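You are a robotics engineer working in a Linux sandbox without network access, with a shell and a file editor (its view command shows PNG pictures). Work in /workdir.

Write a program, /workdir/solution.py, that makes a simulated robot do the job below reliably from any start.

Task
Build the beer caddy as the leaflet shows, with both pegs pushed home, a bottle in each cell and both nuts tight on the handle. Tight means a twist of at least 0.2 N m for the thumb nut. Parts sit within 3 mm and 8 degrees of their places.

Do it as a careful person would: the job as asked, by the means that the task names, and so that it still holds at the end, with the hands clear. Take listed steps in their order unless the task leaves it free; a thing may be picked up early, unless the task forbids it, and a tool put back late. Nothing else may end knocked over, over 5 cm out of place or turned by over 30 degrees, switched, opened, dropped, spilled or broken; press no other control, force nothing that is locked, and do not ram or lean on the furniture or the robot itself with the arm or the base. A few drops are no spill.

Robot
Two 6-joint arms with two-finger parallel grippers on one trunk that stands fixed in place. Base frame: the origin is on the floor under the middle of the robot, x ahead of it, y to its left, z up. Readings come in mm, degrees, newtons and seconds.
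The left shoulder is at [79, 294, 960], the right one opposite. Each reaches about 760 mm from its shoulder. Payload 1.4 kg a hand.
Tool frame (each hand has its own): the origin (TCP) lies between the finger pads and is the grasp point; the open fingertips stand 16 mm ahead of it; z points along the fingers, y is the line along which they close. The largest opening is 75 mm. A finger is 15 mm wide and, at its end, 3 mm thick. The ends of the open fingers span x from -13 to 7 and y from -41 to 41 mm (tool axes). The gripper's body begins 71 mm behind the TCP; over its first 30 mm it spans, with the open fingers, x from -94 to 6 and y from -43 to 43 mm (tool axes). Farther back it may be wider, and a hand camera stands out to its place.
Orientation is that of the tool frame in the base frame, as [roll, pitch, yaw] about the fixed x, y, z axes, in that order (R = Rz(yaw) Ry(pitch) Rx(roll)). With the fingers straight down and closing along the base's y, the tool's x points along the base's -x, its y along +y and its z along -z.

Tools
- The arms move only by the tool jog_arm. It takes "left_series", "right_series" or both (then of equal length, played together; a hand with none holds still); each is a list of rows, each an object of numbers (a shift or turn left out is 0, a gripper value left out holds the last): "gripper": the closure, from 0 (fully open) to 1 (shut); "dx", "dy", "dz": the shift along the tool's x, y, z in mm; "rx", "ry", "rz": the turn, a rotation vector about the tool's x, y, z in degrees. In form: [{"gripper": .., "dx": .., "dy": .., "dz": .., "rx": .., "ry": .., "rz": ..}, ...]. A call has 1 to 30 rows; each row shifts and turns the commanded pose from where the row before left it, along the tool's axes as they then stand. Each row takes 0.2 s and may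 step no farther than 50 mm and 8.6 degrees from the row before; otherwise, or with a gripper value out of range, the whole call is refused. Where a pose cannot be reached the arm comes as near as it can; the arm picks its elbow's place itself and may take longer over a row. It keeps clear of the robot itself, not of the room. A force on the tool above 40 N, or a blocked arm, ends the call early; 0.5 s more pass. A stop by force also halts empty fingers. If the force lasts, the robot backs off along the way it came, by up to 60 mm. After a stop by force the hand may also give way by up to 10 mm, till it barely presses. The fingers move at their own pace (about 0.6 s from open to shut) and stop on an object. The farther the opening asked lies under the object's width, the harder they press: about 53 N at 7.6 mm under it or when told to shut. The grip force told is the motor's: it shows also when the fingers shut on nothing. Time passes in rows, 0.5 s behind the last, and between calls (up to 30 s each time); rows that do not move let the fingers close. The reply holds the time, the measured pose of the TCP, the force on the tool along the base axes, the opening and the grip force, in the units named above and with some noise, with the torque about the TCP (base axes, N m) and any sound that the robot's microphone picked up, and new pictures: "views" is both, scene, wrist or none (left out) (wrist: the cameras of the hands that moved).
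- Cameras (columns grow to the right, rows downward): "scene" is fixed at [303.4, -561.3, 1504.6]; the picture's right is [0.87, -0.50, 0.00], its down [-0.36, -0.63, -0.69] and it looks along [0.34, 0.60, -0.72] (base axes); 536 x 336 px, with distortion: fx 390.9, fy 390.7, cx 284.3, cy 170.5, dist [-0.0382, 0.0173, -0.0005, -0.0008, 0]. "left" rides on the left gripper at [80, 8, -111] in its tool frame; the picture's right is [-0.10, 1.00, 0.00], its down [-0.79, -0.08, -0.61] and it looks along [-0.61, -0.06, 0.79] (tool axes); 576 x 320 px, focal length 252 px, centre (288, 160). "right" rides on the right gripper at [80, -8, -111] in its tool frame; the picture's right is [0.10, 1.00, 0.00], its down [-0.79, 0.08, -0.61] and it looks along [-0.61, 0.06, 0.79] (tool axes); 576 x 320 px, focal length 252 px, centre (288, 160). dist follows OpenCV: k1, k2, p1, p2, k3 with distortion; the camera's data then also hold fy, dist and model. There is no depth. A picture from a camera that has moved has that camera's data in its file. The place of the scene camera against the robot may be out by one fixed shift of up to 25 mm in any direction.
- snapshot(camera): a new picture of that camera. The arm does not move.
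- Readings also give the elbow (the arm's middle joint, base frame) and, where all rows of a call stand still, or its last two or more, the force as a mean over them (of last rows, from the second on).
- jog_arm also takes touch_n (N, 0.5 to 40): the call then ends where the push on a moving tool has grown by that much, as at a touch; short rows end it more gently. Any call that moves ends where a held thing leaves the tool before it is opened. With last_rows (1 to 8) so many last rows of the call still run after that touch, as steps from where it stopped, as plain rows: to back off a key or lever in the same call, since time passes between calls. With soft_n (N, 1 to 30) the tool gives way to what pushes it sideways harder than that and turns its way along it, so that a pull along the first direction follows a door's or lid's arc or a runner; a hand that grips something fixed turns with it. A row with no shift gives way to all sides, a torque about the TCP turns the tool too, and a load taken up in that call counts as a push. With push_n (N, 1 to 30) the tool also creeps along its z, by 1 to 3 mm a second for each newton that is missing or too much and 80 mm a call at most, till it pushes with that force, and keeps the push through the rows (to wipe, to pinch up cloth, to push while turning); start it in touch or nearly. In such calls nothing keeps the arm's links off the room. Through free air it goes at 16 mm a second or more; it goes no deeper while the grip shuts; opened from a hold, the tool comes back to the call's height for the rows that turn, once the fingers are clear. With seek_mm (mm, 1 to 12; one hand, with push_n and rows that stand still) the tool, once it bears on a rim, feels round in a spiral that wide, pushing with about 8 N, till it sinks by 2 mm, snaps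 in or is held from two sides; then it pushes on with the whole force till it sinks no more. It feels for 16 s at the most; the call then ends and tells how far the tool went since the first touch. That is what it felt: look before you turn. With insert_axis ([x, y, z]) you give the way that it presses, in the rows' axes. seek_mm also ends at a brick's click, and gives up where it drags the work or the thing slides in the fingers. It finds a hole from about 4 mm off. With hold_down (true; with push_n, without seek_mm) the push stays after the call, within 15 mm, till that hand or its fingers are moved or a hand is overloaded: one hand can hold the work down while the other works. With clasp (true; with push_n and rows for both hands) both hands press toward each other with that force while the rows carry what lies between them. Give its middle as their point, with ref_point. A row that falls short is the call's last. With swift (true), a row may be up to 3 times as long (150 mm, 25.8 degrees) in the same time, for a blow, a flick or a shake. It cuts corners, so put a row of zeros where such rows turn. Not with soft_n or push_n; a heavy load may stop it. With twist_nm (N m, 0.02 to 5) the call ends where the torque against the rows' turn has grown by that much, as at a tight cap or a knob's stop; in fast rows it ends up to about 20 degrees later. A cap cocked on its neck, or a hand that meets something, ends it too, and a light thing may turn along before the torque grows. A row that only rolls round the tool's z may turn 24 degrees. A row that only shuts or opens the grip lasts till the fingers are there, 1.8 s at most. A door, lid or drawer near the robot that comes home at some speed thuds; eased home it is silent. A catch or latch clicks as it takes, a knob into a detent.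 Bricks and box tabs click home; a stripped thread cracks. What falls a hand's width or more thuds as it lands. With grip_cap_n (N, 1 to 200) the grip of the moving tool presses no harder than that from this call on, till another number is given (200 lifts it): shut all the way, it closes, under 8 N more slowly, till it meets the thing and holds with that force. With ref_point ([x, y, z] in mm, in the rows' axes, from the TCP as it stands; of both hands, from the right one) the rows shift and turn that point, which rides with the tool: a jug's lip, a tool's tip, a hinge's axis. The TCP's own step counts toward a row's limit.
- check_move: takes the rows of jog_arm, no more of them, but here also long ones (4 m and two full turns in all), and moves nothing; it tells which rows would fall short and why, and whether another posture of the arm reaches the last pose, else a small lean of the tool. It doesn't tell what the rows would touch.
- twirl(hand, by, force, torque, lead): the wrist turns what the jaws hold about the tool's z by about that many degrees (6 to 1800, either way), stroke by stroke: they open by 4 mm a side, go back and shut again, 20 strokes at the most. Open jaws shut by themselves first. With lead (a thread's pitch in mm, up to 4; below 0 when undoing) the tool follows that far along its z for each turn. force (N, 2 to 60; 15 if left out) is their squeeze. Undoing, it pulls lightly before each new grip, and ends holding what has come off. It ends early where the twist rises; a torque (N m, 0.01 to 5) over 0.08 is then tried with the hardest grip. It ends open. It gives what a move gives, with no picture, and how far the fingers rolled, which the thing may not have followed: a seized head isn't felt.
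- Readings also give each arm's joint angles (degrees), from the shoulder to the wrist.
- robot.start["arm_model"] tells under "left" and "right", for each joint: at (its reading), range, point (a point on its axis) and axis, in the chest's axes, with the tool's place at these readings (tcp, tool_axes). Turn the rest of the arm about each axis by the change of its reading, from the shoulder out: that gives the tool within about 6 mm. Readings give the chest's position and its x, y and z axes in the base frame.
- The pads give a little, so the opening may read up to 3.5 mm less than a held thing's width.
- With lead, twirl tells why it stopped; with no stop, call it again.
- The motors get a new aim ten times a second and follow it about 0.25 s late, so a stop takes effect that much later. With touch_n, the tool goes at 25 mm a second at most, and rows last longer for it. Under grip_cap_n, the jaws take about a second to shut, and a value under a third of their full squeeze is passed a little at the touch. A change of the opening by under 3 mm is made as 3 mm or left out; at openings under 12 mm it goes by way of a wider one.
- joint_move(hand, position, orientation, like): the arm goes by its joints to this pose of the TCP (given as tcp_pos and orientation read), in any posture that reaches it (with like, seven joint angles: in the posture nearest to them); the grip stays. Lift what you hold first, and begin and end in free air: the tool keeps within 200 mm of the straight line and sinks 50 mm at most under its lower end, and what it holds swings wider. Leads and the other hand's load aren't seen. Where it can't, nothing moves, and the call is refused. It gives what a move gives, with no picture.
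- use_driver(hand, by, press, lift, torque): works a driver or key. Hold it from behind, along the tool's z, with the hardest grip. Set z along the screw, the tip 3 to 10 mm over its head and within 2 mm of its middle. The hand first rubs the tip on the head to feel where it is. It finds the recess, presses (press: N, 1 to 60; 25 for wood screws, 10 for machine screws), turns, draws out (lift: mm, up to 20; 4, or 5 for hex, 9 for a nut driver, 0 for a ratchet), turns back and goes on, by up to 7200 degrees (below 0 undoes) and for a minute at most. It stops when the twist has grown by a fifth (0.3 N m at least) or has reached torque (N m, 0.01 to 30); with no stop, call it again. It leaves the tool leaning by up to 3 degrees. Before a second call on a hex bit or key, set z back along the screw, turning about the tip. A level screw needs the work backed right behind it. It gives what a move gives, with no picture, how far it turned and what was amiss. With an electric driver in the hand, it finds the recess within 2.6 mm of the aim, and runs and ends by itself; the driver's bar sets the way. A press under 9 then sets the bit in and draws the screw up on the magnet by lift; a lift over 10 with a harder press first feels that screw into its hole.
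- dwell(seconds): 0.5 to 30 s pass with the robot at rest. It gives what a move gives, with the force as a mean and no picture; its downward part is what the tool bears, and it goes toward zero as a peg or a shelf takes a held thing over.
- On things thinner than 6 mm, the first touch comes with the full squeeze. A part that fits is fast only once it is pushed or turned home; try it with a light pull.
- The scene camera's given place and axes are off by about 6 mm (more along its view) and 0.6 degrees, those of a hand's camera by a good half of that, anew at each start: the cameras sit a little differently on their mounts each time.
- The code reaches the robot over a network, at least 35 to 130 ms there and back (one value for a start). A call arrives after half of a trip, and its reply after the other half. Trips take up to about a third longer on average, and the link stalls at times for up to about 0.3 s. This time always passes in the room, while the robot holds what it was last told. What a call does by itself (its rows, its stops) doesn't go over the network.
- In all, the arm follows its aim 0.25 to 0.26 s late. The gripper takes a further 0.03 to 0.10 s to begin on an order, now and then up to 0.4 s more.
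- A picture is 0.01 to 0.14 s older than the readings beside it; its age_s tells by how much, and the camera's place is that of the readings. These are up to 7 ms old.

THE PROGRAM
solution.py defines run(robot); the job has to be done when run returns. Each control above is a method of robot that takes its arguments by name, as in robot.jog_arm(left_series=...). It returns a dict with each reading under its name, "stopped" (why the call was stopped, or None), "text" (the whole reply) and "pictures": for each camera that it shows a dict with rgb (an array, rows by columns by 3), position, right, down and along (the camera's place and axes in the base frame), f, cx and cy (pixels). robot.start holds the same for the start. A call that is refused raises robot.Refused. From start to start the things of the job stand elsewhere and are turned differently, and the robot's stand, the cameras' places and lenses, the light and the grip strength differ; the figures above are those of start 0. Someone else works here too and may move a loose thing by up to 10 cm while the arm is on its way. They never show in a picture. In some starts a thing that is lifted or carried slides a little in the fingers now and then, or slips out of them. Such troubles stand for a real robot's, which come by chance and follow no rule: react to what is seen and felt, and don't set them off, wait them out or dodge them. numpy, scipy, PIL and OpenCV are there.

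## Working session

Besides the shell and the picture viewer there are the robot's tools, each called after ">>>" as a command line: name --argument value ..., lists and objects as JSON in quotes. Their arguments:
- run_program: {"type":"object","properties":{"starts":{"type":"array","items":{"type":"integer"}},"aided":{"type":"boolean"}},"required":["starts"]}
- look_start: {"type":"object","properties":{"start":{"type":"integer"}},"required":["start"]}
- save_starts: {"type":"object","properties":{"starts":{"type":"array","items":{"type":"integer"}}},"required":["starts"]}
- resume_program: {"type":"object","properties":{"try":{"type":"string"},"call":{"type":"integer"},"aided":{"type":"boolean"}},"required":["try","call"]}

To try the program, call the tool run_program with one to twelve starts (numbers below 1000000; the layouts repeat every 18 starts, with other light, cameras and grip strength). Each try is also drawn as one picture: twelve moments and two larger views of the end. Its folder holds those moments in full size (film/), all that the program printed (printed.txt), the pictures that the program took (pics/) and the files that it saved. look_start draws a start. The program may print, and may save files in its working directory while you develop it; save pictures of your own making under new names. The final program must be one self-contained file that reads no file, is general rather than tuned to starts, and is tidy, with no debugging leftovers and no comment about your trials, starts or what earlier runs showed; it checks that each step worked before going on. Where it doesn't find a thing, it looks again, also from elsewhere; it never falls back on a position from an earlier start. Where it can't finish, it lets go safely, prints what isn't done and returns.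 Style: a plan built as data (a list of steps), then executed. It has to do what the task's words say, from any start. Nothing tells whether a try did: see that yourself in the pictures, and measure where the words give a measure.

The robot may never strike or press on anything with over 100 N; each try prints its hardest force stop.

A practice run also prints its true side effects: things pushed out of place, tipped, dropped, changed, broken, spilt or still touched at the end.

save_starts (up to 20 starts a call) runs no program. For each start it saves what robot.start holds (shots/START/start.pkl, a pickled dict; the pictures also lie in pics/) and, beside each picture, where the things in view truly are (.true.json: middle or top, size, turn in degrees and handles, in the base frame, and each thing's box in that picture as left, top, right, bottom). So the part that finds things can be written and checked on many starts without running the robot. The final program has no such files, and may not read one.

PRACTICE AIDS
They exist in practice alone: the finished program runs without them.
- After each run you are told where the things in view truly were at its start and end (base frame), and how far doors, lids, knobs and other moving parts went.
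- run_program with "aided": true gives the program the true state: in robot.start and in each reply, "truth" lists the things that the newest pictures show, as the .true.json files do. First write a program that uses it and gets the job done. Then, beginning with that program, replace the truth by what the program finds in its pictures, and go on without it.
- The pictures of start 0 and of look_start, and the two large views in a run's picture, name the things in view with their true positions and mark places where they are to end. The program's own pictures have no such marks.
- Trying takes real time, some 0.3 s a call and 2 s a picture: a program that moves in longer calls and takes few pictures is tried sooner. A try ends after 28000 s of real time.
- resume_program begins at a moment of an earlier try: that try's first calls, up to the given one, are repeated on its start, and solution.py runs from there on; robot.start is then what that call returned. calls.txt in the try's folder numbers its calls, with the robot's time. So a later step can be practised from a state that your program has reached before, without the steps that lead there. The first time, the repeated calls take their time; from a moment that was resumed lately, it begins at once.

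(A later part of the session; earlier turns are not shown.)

```bash
cd /workdir; cat src/p6_planning.py src/p7_motion.py; cat tr.py
```

```text
# ---------------------------------------------------------------- room to move, ways and viewpoints

LEVERS = np.array([8.0, 8.0, 7.0, 4.5, 3.2, 2.2])  # mm that the hand goes for a degree of each joint
TRUNK = Shape().box((-300, 110), span(440), (0, 1100), ROBOT).finish()
BENCH = Shape().box((-112, 600), (-1500, 225), (-60, 0), GREY).finish()
# The wall, the leaflet and the brewing gear that border the work, from the slat rack's middle.
BORDER = (Shape().box((-600, 600), (225, 300), (-700, 900), GREY).box((520, 600), (-1500, 225), (0, 900), GREY)
          .prism([(345, 0), (440, 300), (520, 300), (520, 0)], 1, -500, 90, GREY)
          .box((178, 520), (-1500, -594), (0, 135), GREY).box((215, 520), (-1500, -680), (0, 300), GREY)
          .box((-80, 178), (-1500, -612), (0, 18), GREY).finish())


@functools.cache
def skin(shape, spacing=13.0):
    """Points all over a shape's surface."""
    points = [shape.corners]
    for piece in shape.solids:
        for a, b, c in piece.corners[ConvexHull(piece.corners).simplices]:
            n = int(2 * max(norm(a - b), norm(b - c), norm(c - a)) / spacing) + 1
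            i, j = np.triu_indices(n + 1)
            points.append(a + np.outer(i, b - a) / n + np.outer(j - i, c - a) / n)
    points = np.vstack(points)
    first = np.unique(np.floor(points / spacing), axis=0, return_index=True)[1]
    return np.unique(np.vstack([shape.corners, points[first]]).round(1), axis=0)


def gripper_bodies(hand, opening):
    return [(SHAPES["finger +"], frame((0, opening / 2, 0))), (SHAPES["finger -"], frame((0, -opening / 2, 0))),
            (SHAPES[hand + " hand"], frame()), (SHAPES[hand + " camera"], frame())]


class Solids:
    """Bodies packed for quick questions about distances and lines of sight."""

    def __init__(self, bodies):
        pieces = [(piece, pose) for shape, pose in bodies for piece in shape.solids if piece.material != HOLE]
        normals = [piece.normals @ pose[:3, :3].T for piece, pose in pieces]
        offsets = [piece.offsets + turned @ pose[:3, 3] for (piece, pose), turned in zip(pieces, normals)]
        corners = [apply(pose, piece.corners) for piece, pose in pieces]
        self.low, self.high = np.array([c.min(0) for c in corners]), np.array([c.max(0) for c in corners])
        self.counts = np.array([len(turned) for turned in normals])
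        self.planes = np.c_[np.vstack(normals), -np.concatenate(offsets)].astype(np.float32)

    def near(self, points, within_mm):
        chosen = ((self.low < points.max(0) + within_mm) & (self.high > points.min(0) - within_mm)).all(1)
        return self.planes[np.repeat(chosen, self.counts)], np.cumsum(self.counts[chosen]) - self.counts[chosen]

    def distances(self, points, most=60.0):
        planes, starts = self.near(points, most)
        if not len(starts):
            return np.full(len(points), most)
        heights = planes[:, :3] @ points.T.astype(np.float32) + planes[:, 3:]
        return np.minimum(np.maximum.reduceat(heights, starts).min(0), most)

    def in_sight(self, eye, points):
        planes, starts = self.near(np.vstack([points, eye]), 0)
        if not len(starts):
            return np.ones(len(points), bool)
        rate = planes[:, :3] @ (points - eye - 2 * unit(points - eye)).T.astype(np.float32)
        cross = -(planes[:, :3] @ eye + planes[:, 3])[:, None] / np.where(np.abs(rate) < 1e-6, 1e-6, rate)
        entry = np.maximum.reduceat(np.where(rate < 0, cross, 0), starts)
        leave = np.minimum.reduceat(np.where(rate >= 0, cross, 1), starts)
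        return ~(np.maximum(entry, 0) < np.minimum(leave, 1)).any(0)


class Room:
    """The space that one arm has, with what it carries, among all that it must not touch."""

    def __init__(self, world, hand, opening=None, ignore=(), load=None, extra=(), bench=True, alone=False):
        self.world, self.hand = world, hand
        held = world.held(hand)
        self.load = load or (held and (held.shape, held.pose))
        things, bodies = world.bodies(hand)
        own = [held, *world.fingers[hand], *ignore, *(world.fingers[other(hand)] if alone else ())]
        self.bodies = [body for thing, body in zip(things, bodies) if thing not in own]
        if not alone:
            self.bodies += [body for body in bodies[len(things):] if body[0] is not SHAPES[hand + " hand"]]
        self.bodies += list(extra)
        fixed = [(TRUNK, frame())]
        if world.bench is not None:
            fixed += [(BORDER, world.bench)] + [(BENCH, world.bench)] * bench
        self.solids = Solids(self.bodies + fixed)
        self.gripper = gripper_bodies(hand, world.opening[hand] if opening is None else opening)
        self.points = np.vstack([apply(pose, skin(shape)) for shape, pose in self.gripper + [self.load] * bool(self.load)])
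        self.to_tool = world.flex[hand].pose @ world.tool[hand].pose

    def clearance(self, joints):
        tool, places, _ = chain(self.hand, joints + self.world.offsets[self.hand])
        links = np.vstack([np.linspace(places[2], places[3], 7), places[4], (places[3] + places[4]) / 2])
        return float(min(self.solids.distances(apply(tool @ self.to_tool, self.points)).min(),
                         self.solids.distances(links, 100.0).min() - 42))

    def way(self, start, goal, margin=22.0):
        """Joint angles that lead from start to goal by straight stretches, clear of everything."""
        ends = [(end, self.clearance(end) - 1.5) for end in (start, goal)]
        tilt = lambda joints: tilt_of(self.world.tool_for(self.hand, joints) @ self.load[1]) if self.load else 0
        most_tilt = max(tilt(start), tilt(goal)) + 25

        def spare(joints):
            need = min(margin, *(room + 0.2 * norm((joints - end) * LEVERS) for end, room in ends))
            return self.clearance(joints) - need if tilt(joints) < most_tilt else -1

        def reach(a, b):
            """How far along the stretch from a to b the arm is free."""
            length, share = max(norm((b - a) * LEVERS), 1e-6), 0.0
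            while share < 1:
                step = spare(a + share * (b - a))
                if step < 0:
                    return max(share - 12 / length, 0.0)
                share += (0.7 * step + 5) / length
            return 1.0

        if reach(start, goal) == 1:
            return [start, goal]
        trees, random = ([[start]], [[goal]]), self.world.random
        for turn in range(900):
            aim = start + random.uniform() * (goal - start) + random.normal(size=6) * (60 + turn / 3) / LEVERS
            aim = np.clip(aim, JOINT_LOW + [3, 3, 24, 3, 8, 3], JOINT_HIGH - [3, 3, 3, 3, 8, 3])
            branches = []
            for tree in trees[::1 if turn % 2 else -1]:
                branch = min(tree, key=lambda way: norm((way[-1] - aim) * LEVERS))
                share = reach(branch[-1], aim)
                aim = branch[-1] + share * (aim - branch[-1])
                branches.append(branch + [aim])
                if share > 0:
                    tree.append(branches[-1])
            if share == 1:
                first, second = branches[::1 if turn % 2 else -1]
                return shortened(first + second[-2::-1], reach, random)
        raise Trouble(f"the {self.hand} arm has no free way")


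def shortened(way, reach, random):
    for _ in range(25):
        if len(way) == 2:
            break
        i, j = sorted(random.choice(len(way) - 1, 2, replace=False))
        a, b = (way[k] + random.uniform() * (way[k + 1] - way[k]) for k in (i, j))
        if reach(a, b) == 1:
            way = way[:i + 1] + [a, b] + way[j + 1:]
        corners = [way[0]]
        for here, after in zip(way[1:], way[2:]):
            corners += [here] * bool(reach(corners[-1], after) < 1)
        way = corners + way[-1:]
    return way


def telling(camera, solids, screen, shape, pose, point):
    """The information that a picture would give on a body's shift and turn at a point."""
    places, tangents, labels = shape.edge_points(apply(inv(pose), camera[:3, 3]))
    places, tangents = apply(pose, places), tangents @ pose[:3, :3].T
    local = apply(inv(camera), places)
    shown = (np.abs(local[:, :2]) < local[:, 2:] * [1.05, 0.57]).all(1) & (local[:, 2] > 50)
    shown[shown] = screen.in_sight(np.zeros(3), local[shown])
    shown[shown] = solids.in_sight(camera[:3, 3], places[shown])
    pull = np.cross(unit(places - camera[:3, 3]), tangents)[shown] * 252 / local[shown, 2:]
    effect = np.c_[pull, np.radians(np.cross(places[shown] - point, pull))]
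    weight = shape.spacing / 10 / (0.12 + 0.015 * np.bincount(labels[shown], minlength=1)[labels[shown]])
    return (effect.T * weight) @ effect + np.eye(6) * 1e-3


def viewpoint(world, hand, things, point, doubt, weights, opening=75.0):
    """Joint angles from which a hand's camera best shows how the things stand to each other.

    doubt is what is known so far of their shift and turn at the point; weights tell what matters."""
    room, random, mount = Room(world, hand, opening), world.random, world.camera[hand].pose
    screen = Solids([(shape, inv(mount) @ pose) for shape, pose in room.gripper[:3] + [room.load] * bool(room.load)])
    known = np.linalg.inv(doubt + np.eye(6) * 1e-4)
    found, best = [], None

    def judge(sight):
        azimuth, elevation, distance, across, down, roll = sight
        turn = rot("z", azimuth) @ rot("y", 90 + elevation) @ rot("z", 90 + roll) @ rot("y", across) @ rot("x", down)
        ray = (rot("z", azimuth) @ rot("y", elevation))[:, 0]
        camera = frame(point - distance * ray, turn)
        joints = world.joints_to(hand, camera @ inv(mount))
        if joint_room(joints) < 4 or distance < 110 or room.clearance(joints) < 24:
            return
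        noise = sum(np.linalg.inv(telling(camera, room.solids, screen, thing.shape, world.pose(thing), point))
                    for thing in things)
        noise[:3, :3] += (np.eye(3) + 30 * np.outer(ray, ray)) * (0.0005 * distance) ** 2
        left = np.sqrt(np.diag(np.linalg.inv(known + np.linalg.inv(noise))) @ np.square(weights))
        found.append((np.log(left) + norm((joints - world.joints[hand]) * LEVERS) / 5000, tuple(sight), joints))

    for _ in range(5000):
        if len(found) < 70:
            judge(random.uniform([-180, 5, 130, -38, -20, -40], [180, 80, 420, 38, 26, 40]))
    for _ in range(120 * bool(found)):
        best = sorted(found, key=lambda entry: entry[0])[random.integers(min(4, len(found)))]
        judge(best[1] + random.normal(size=6) * [8, 6, 20, 8, 6, 10])
    return [joints for *_, joints in sorted(found, key=lambda entry: entry[0])]


# ---------------------------------------------------------------- moving the arms

FRICTION = np.array([0.27, 0.85, 0.45, 0.55, 0.5, 0.55])  # degrees by which each joint trails its aim


class Arms:
    """Turns joint angles into rows for the robot, and keeps the world up with the readings."""

    def __init__(self, robot):
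        self.robot, self.world, self.reply = robot, World(), robot.start
        self.world.read(robot.start)
        self.aim = dict(self.world.joints)
        self.sag = {hand: np.zeros(6) for hand in HANDS}

    def send(self, hand, aims, opening=None, **options):
        """One row for each set of joint angles; gives the reason if the robot stopped early."""
        for first in range(0, len(aims), 30):
            rows = []
            for joints in aims[first:first + 30]:
                step = inv(tool_at(hand, self.aim[hand])) @ tool_at(hand, joints)
                rows.append(dict(zip(("dx", "dy", "dz", "rx", "ry", "rz"),
                                     map(float, (*step[:3, 3], *to_rotvec(step[:3, :3]))))))
                self.aim[hand] = joints
            if opening is not None:
                rows[0]["gripper"] = float(np.clip(1 - opening / 75, 0, 1))
            self.reply = self.robot.jog_arm(**{hand + "_series": rows}, **options)
            self.world.read(self.reply)
            if self.reply["stopped"]:
                self.aim[hand] = self.world.joints[hand]
                return self.reply["stopped"]
        return None

    def paced(self, hand, way, speed):
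        """Aims along a way through joint angles, easing in and out of each stretch."""
        aims = []
        for start, end in zip(way, way[1:]):
            poses = [tool_at(hand, joints) for joints in np.linspace(start, end, 9)]
            steps = [difference(a, b) for a, b in zip(poses, poses[1:])]
            rows = 8 * max(max(norm(shift) / 47, norm(turn) / 8) for shift, turn in steps) / speed
            count = int(1.5 * rows) + 1
            shares = np.arange(1, count + 1) / count
            aims += list(start + np.outer(shares ** 2 * (3 - 2 * shares), end - start))
        return aims

    def travel(self, hand, joints, opening=None, **room):
        """Goes to these joint angles by a free way."""
        widest = max(self.world.opening[hand], opening or 0)
        way = Room(self.world, hand, widest, **room).way(self.world.joints[hand], joints)
        way = [self.aim[hand]] + [corner + self.sag[hand] for corner in way[1:]]
        stop = self.send(hand, self.paced(hand, way, 0.6 if self.world.held(hand) else 1.0) + way[-1:], opening)
        if stop:
            raise Trouble(f"the {hand} arm was stopped on its way: {stop}")

    def look(self, hand, watched=()):
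        self.reply = self.robot.snapshot(camera=hand)
        return absorb(self.world, hand, View(self.reply["pictures"][hand]), watched)
from core import *
import json,glob,pickle
np.set_printoptions(precision=2,suppress=True,linewidth=200)
NAME={'caddy floor':'floor','locking peg':'peg','side slat':'slat','handle bar':'handle','stubby bottle':'bottle','thumb nut':'nut'}
def truth(s):
    out={}
    for f in glob.glob(f'/workdir/shots/{s%18}/pics/*.true.json'):
        for t in json.load(open(f))['things']: out[(t['name'],tuple(t['centre']))]=t
    res=[]
    for t in out.values():
        n=NAME.get(t['name'],t['name']); c=np.array(t['centre'],float); z=t['foot_top_z'][0]
        res.append((n,flat(c[0],c[1],z if n!='peg' else 749,t['yaw'])))
        if n=='forked divider': res+=[('slat rack',flat(c[0]-52,c[1],740)),('board rack',flat(c[0]+131,c[1]+20,740))]
        if n=='notched divider': res.append(('divider stand',flat(c[0],c[1],740)))
    return res
def draw(w,hand,view,s=1.5,only=None):
    things,bodies=w.bodies(hand)
    E=Edges(view,w.pose(w.camera[hand]),bodies,[i for i,t in enumerate(things) if only is None or t in only])
    im=cv2.resize(view.rgb[:,:,::-1].copy(),None,fx=s,fy=s,interpolation=cv2.INTER_CUBIC)
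    if len(E.pixel):
        E.measure(3); ch=np.arange(len(E.pixel)); wt=E.nearest(ch,ch*0.,0.9)[1]
        for p,x in zip(E.pixel,wt):
            cv2.circle(im,tuple(np.round(((p+0.5)*s-0.5)*8).astype(int)),7,(0,0,255) if x<0.3 else (0,255,0),-1,cv2.LINE_AA,3)
    return np.ascontiguousarray(im[::-1,::-1])
def sheet(ims,cols,out):
    ims=list(ims)
    while len(ims)%cols: ims.append(ims[0]*0)
    cv2.imwrite(out,np.vstack([np.hstack(ims[j:j+cols]) for j in range(0,len(ims),cols)]))
def align(w,tr):
    A=frame()
    for lim in(70,70,40,20,10):
        pr=[]
        for t in w.things:
            P=A@w.pose(t); c=[(norm(T[:3,3]-P[:3,3]),i) for i,(n,T) in enumerate(tr) if n==t.kind]
            if c and min(c)[0]<lim: pr.append((w.pose(t)[:2,3],tr[min(c)[1]][1][:2,3]))
        if len(pr)<2: break
        a,b=np.array(pr).transpose(1,0,2); da,db=a-a.mean(0),b-b.mean(0)
        ang=np.degrees(np.arctan2((da[:,0]*db[:,1]-da[:,1]*db[:,0]).sum(),(da*db).sum()))
        A=flat(*b.mean(0),0,ang)@flat(*-a.mean(0),0)
    return A
def compare(w,tr):
    out=[];left=list(tr); A=align(w,tr); worst=0
    for t in w.things:
        P=A@w.pose(t); c=[(norm(T[:3,3]-P[:3,3]),i) for i,(n,T) in enumerate(left) if n==t.kind]
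        if not c: out.append(f'EXTRA {t.kind} {P[:3,3].round()}'); continue
        d,i=min(c)
        if d>15: out.append(f'FALSE {t.kind} {P[:3,3].round()} d={d:.0f}')
        else: n,T=left.pop(i); worst=max(worst,d)
    return out+['worst %.1f'%worst,'MISSING '+' '.join(n for n,T in left if n not in('slat','end board','forked divider','board rack','notched divider'))]
```

```bash
cd /workdir; cat t8.py; cat dev/fine.py; ls dev runs start0/pics; cat mont.py crop.py
```

```text
from tr import *
import sys
def pinch(x,y,tip_z,yaw,pitch):
    turn=pointing(yaw,pitch); place=np.array([x,y,0])-9*turn[:,2]
    place[2]=tip_z-(FINGER_TIP@turn.T)[:,2].min()
    return frame(place,turn)
def mkworld(X0,Y0):
    r=pickle.load(open('shots/0/start.pkl','rb')); w=World(); w.read(r)
    w.bench=flat(X0-183,Y0+50,740)
    for k,*p in SOUGHT[0].members: w.add(k,w.bench@flat(*p),EXACT)
    for k,*p in SOUGHT[2].members: w.add(k,flat(X0-180,Y0-475,740)@flat(*p),EXACT)
    return w
def val(w,room,tools):
    v=99
    for T in tools:
        q=w.joints_to(room.hand,T); v=min(v,joint_room(q))
        if v<0: return v
    for T in tools: v=min(v,room.clearance(w.joints_to(room.hand,T)))
    return v
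def up(z): return frame((0,0,z))
def analyse(w,F):
    out=[]; B=[(SHAPES['floor'],F)]; bs=w.all('end board')
    S=[F@flat(-66,0,4,0),F@flat(66,0,4,180)]
    def best(hands,opening,cands,ignore,B,bench=True):
        b=(-99,None)
        for h in hands:
            room=Room(w,h,opening,ignore=ignore,extra=B,alone=True,bench=bench)
            for tag,tools in cands:
                v=val(w,room,tools)
                if v>b[0]: b=(v,(h[0],tag))
        out.append(b)
    for s,t in zip(S,bs):
        best(['left'],24,[((y,p),[w.pose(t)@g,w.pose(t)@up(40)@g,s@g,s@up(45)@g]) for y in(90,270) for p in(40,55,70,85) for g in[pinch(0,0,172,y,p)]],bs,B)
    B+=[(SHAPES['end board'],s) for s in S]
    for e in(0,180):
        s=F@flat(0,0,0,e)@flat(-83.5,0,14)
        best(HANDS,30,[(p,[s@flat(-d,0,0)@g for d in(12,30,55)]) for p in(32,38,45) for g in[pinch(-21,0,-5,0,p)]],bs,B[1:],False)
    ig=bs+w.all('slat')
    for v in(-64.6,64.6):
        t=w.all('slat')[0]
        best(['left'],20,[((y,p,o,f),[w.pose(t)@g,s@g,s@up(100)@g]) for f in(0,180) for s in[F@flat(0,v,24,f)] for y in(0,180) for p,o in((0,44),(10,28),(20,12),(27,0)) for g in[pinch(-o*np.cos(np.radians(y)),0,58,y,p)]],ig,B)
    B+=[(SHAPES['slat'],F@flat(0,v,24)) for v in(-64.6,64.6)]; t=w.all('notched divider')[0]; ig=ig+[t]
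    best(['right'],18,[((y,p,o,f),[w.pose(t)@g,s@g,s@up(95)@g]) for f in(90,270) for s in[F@flat(0,0,16,f)] for y in(0,180) for p in(0,10,20,30,40) for o in(-20,20) for g in[pinch(o,0,58,y,p)]],ig,B)
    t=w.all('forked divider')[0]; ig=ig+[t]
    best(['left'],18,[((y,p,o,f),[w.pose(t)@g,s@up(45)@g,s@up(90)@g]) for f in(0,180) for s in[F@flat(0,0,24,f)] for y in(0,180) for p,o in((0,44),(10,28),(20,12)) for g in[pinch(-o*np.cos(np.radians(y)),0,54,y,p)]],ig,B)
    for u,v in((-31.5,-31.5),(31.5,-31.5),(-31.5,31.5),(31.5,31.5)):
        c=apply(F,[u,v,24])
        best(['right'],44,[((y,p),[flat(*c)@up(z)@pinch(0,0,150,y,p) for z in(0,90)]) for y in range(-15,76,15) for p in(60,)],ig,B)
    best(['left'],38,[((y,p),[F@up(z)@pinch(0,0,3,y,p) for z in(209,255)]) for y in(0,180) for p in(10,20,30,40,50)],ig,B)
    for u in(-66,66):
        c=apply(F,[u,0,228]); b=(0,None)
        for h in HANDS:
            for p in(25,35,45):
                n=sum(joint_room(w.joints_to(h,flat(*c)@up(16)@pinch(0,0,0,y,p)))>3 for y in range(-180,180,10))*10
                if n>b[0]: b=(n,(h[0],p))
        out.append(b)
    return out
if __name__=='__main__':
  print('board board peg peg slat slat notch fork bottle*4 handle nut nut')
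  for X0,Y0 in((645,170),(645,320),(495,170),(495,320)):
    w=mkworld(X0,Y0); print(X0,Y0)
    for x in(400,440,480):
      if x<X0-215: continue
      for dy in(-240,-190,-150):
        for yaw in(90,105,120,135):
            F=flat(x,Y0+dy,740,yaw); o=analyse(w,F)
            print(x,Y0+dy,yaw,' '.join('%3d'%a for a,b in o),'***' if min(a for a,b in o)>3 else '')
import pickle,time
np.set_printoptions(precision=2,suppress=True,linewidth=200)
def run(robot):
    A=Arms(robot); w=A.world; h='left'; rnd=np.random.default_rng(0); log=[]
    t=time.time(); r=robot.snapshot(camera='left'); print(list(r),r['text'][:300],time.time()-t)
    def rec(tag,q): log.append((tag,q,A.aim[h].copy(),w.joints[h].copy()))
    def dith(q,k,n,rep,k1=0.3):
        out=[]
        for i,a in enumerate(np.linspace(k,k1,n)): out+=[q+(-1)**i*a*FRICTION*[1,1,-1,-1,-1,1]]*rep
        return out+[q]
    t=time.time()
    for name,T0 in(('near',frame([330,130,1000],pointing(-20,20))),('far',frame([480,0,1000],pointing(-35,45)))):
        q0=joints_for(h,T0); A.travel(h,q0)
        for trial in range(5):
          for mode in('pulse','d2','d1','d1b','dw'):
            q=q0+rnd.uniform(-3,3,6); s=np.sign(q-w.joints[h])
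            A.send(h,A.paced(h,[A.aim[h],q+A.sag[h]+s*FRICTION],0.2)+[q+A.sag[h]+s*FRICTION]*2+[q+A.sag[h]]); rec((name,mode,0),q)
            for it in range(1,4):
                e=q-w.joints[h]; c=q+A.sag[h]
                if mode=='pulse':
                    p=c+np.sign(e)*(np.abs(e)>0.08)*FRICTION*(0.9+0.1*it); A.send(h,[(c+p)/2,p,p,p,c])
                elif mode=='d2': A.send(h,dith(c,1.6,12,2))
                elif mode=='d1': A.send(h,dith(c,2.5,24,1,0.6))
                elif mode=='d1b': A.send(h,dith(c,1.7,24,1,1.0))
                else: A.send(h,[c]*25)
                rec((name,mode,it),q)
                if mode=='d2': A.sag[h]=A.sag[h]+0.6*(q-w.joints[h])
    print('real',time.time()-t,'sim',A.reply['time'],len(log))
    pickle.dump(log,open('log.pkl','wb'))
    for name in('near','far'):
      for mode in('pulse','d2','d1','d1b','dw'):
        for it in range(4):
            L=[l for l in log if l[0]==(name,mode,it)]
            print(name,mode,it,np.sqrt(np.mean([(l[1]-l[3])**2 for l in L],0)),np.sqrt(np.mean([difference(tool_at(h,l[1]),tool_at(h,l[3]))[0]**2 for l in L],0)))
    print(A.sag)
dev:
fine.py

runs:
002_start1
003_start3
004_start3
005_start5
006_start5
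007_start5
008_start1
009_start1

start0/pics:
000_left.json
000_left.png
000_right.json
000_right.png
000_scene.json
000_scene.png
import sys,cv2,numpy as np
# mont.py out scale cols [flip] files...
out,s,c=sys.argv[1],float(sys.argv[2]),int(sys.argv[3]); f=sys.argv[4:]
ims=[]
for x in f:
    im=cv2.imread(x)
    if 'left' in x or 'right' in x: im=im[::-1,::-1]
    im=cv2.resize(im,None,fx=s,fy=s,interpolation=cv2.INTER_CUBIC)
    cv2.putText(im,x.split('/')[-1][:-4],(4,16),0,0.55,(0,255,255),1); ims.append(im)
H=max(i.shape[0] for i in ims);W=max(i.shape[1] for i in ims)
ims=[cv2.copyMakeBorder(i,0,H-i.shape[0],0,W-i.shape[1],0) for i in ims]
while len(ims)%c: ims.append(ims[0]*0)
cv2.imwrite(out,np.vstack([np.hstack(ims[j:j+c]) for j in range(0,len(ims),c)]))
import sys,cv2,numpy as np
# crop.py out scale cols  file:x0,y0,x1,y1 ... (flipped picture coords)
out,s,c=sys.argv[1],float(sys.argv[2]),int(sys.argv[3]); ims=[]
for a in sys.argv[4:]:
    f,b=a.split(':'); x0,y0,x1,y1=map(int,b.split(','))
    im=cv2.imread(f)
    if 'left' in f or 'right' in f: im=im[::-1,::-1]
    im=im[y0:y1,x0:x1].astype(np.float32); im=np.clip(im*240/np.percentile(im,99.5),0,255).astype(np.uint8)
    ims.append(cv2.resize(im,None,fx=s,fy=s,interpolation=cv2.INTER_CUBIC))
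H=max(i.shape[0] for i in ims);W=max(i.shape[1] for i in ims)
ims=[cv2.copyMakeBorder(i,0,H-i.shape[0],0,W-i.shape[1],0) for i in ims]
while len(ims)%c: ims.append(ims[0]*0)
cv2.imwrite(out,np.vstack([np.hstack(ims[j:j+c]) for j in range(0,len(ims),c)]))
```

View /workdir/start0/pics/000_scene.png

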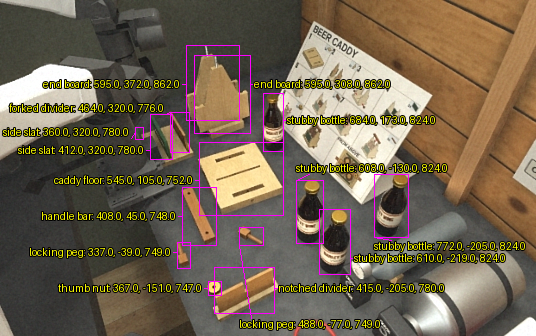

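```bash
cd /workdir; cat lay.py | head -40; ls v | head -80; ls runs/005_start5 runs/005_start5/pics | head -60
```

```text
import json,glob,numpy as np,cv2
from core import *
def things(s):
    out={}
    for f in glob.glob(f'shots/{s}/pics/*.true.json'):
        for t in json.load(open(f))['things']:
            out[(t['name'],tuple(t['centre']))]=t
    return list(out.values())
if __name__=='__main__':
  ims=[]
  for s in range(18):
    im=np.full((520,400,3),255,np.uint8); sc=0.5
    P=lambda x,y:(int((400-0)*0+ (x-100)*sc),int((500-y)*sc))
    for t in things(s):
        c=t['centre']; sz=t['size']; n=t['name']
        if n=='locking peg': sz=[60,18]
        col={'caddy floor':(0,160,220),'stubby bottle':(0,0,0),'thumb nut':(0,0,255),'locking peg':(255,0,0),'handle bar':(0,80,160)}.get(n,(0,150,0))
        if n in('stubby bottle','thumb nut'): cv2.circle(im,P(c[0],c[1]),int(sz[0]/2*sc),col,-1)
        else:
            pts=apply(flat(c[0],c[1],0,t['yaw']),lift(rectangle(*span(sz[0]),*span(sz[1])),2,0))
            cv2.polylines(im,[np.array([P(*p[:2]) for p in pts])],True,col,1)
            if n=='caddy floor':
                for w in(-1,1):
                    pts=apply(flat(c[0],c[1],0,t['yaw']),[(66*w,-40,0),(66*w,40,0)]); cv2.line(im,P(*pts[0,:2]),P(*pts[1,:2]),col,3)
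    for y in(300,-300): cv2.circle(im,P(60,y),int(480*sc),(200,200,200),1)
    cv2.putText(im,str(s),(5,20),0,0.7,(0,0,0),2); cv2.rectangle(im,(0,0),(399,519),(0,0,0),1)
    ims.append(im)
  cv2.imwrite('v/a.png',np.vstack([np.hstack(ims[i*5:i*5+5]) for i in range(2)]))
  ims+= [ims[0]*0]*2
  cv2.imwrite('v/b.png',np.vstack([np.hstack(ims[i*4:i*4+4]) for i in range(0)]+[np.hstack(ims[10:14]),np.hstack(ims[14:18])]))
a.png
b.png
c.png
m0.png
m1.png
m2.png
runs/005_start5:
calls.txt
film
film.png
log.pkl
out.txt
pics
printed.txt
solution.py

runs/005_start5/pics:
000_left.json
000_left.png
000_right.json
000_right.png
000_scene.json
000_scene.png
002_left.json
002_left.png
004_left.json
004_left.png
007_left.json
007_left.png
009_left.json
009_left.png
012_left.json
012_left.png
014_left.json
014_left.png
018_left.json
018_left.png
020_left.json
020_left.png
022_left.json
022_left.png
025_left.json
025_left.png
027_left.json
027_left.png
030_left.json
030_left.png
032_left.json
032_left.png
035_left.json
035_left.png
037_left.json
037_left.png
040_left.json
040_left.png
042_left.json
042_left.png
045_left.json
045_left.png
047_left.json
047_left.png
051_right.json
051_right.png
053_right.json
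053_right.png
057_right.json
```

```bash
cd /workdir; python lay.py; python mont.py v/c.png 1.0 2 shots/1/pics/000_scene.png shots/5/pics/000_scene.png shots/9/pics/000_scene.png shots/14/pics/000_scene.png
```

```text
(no output)
```

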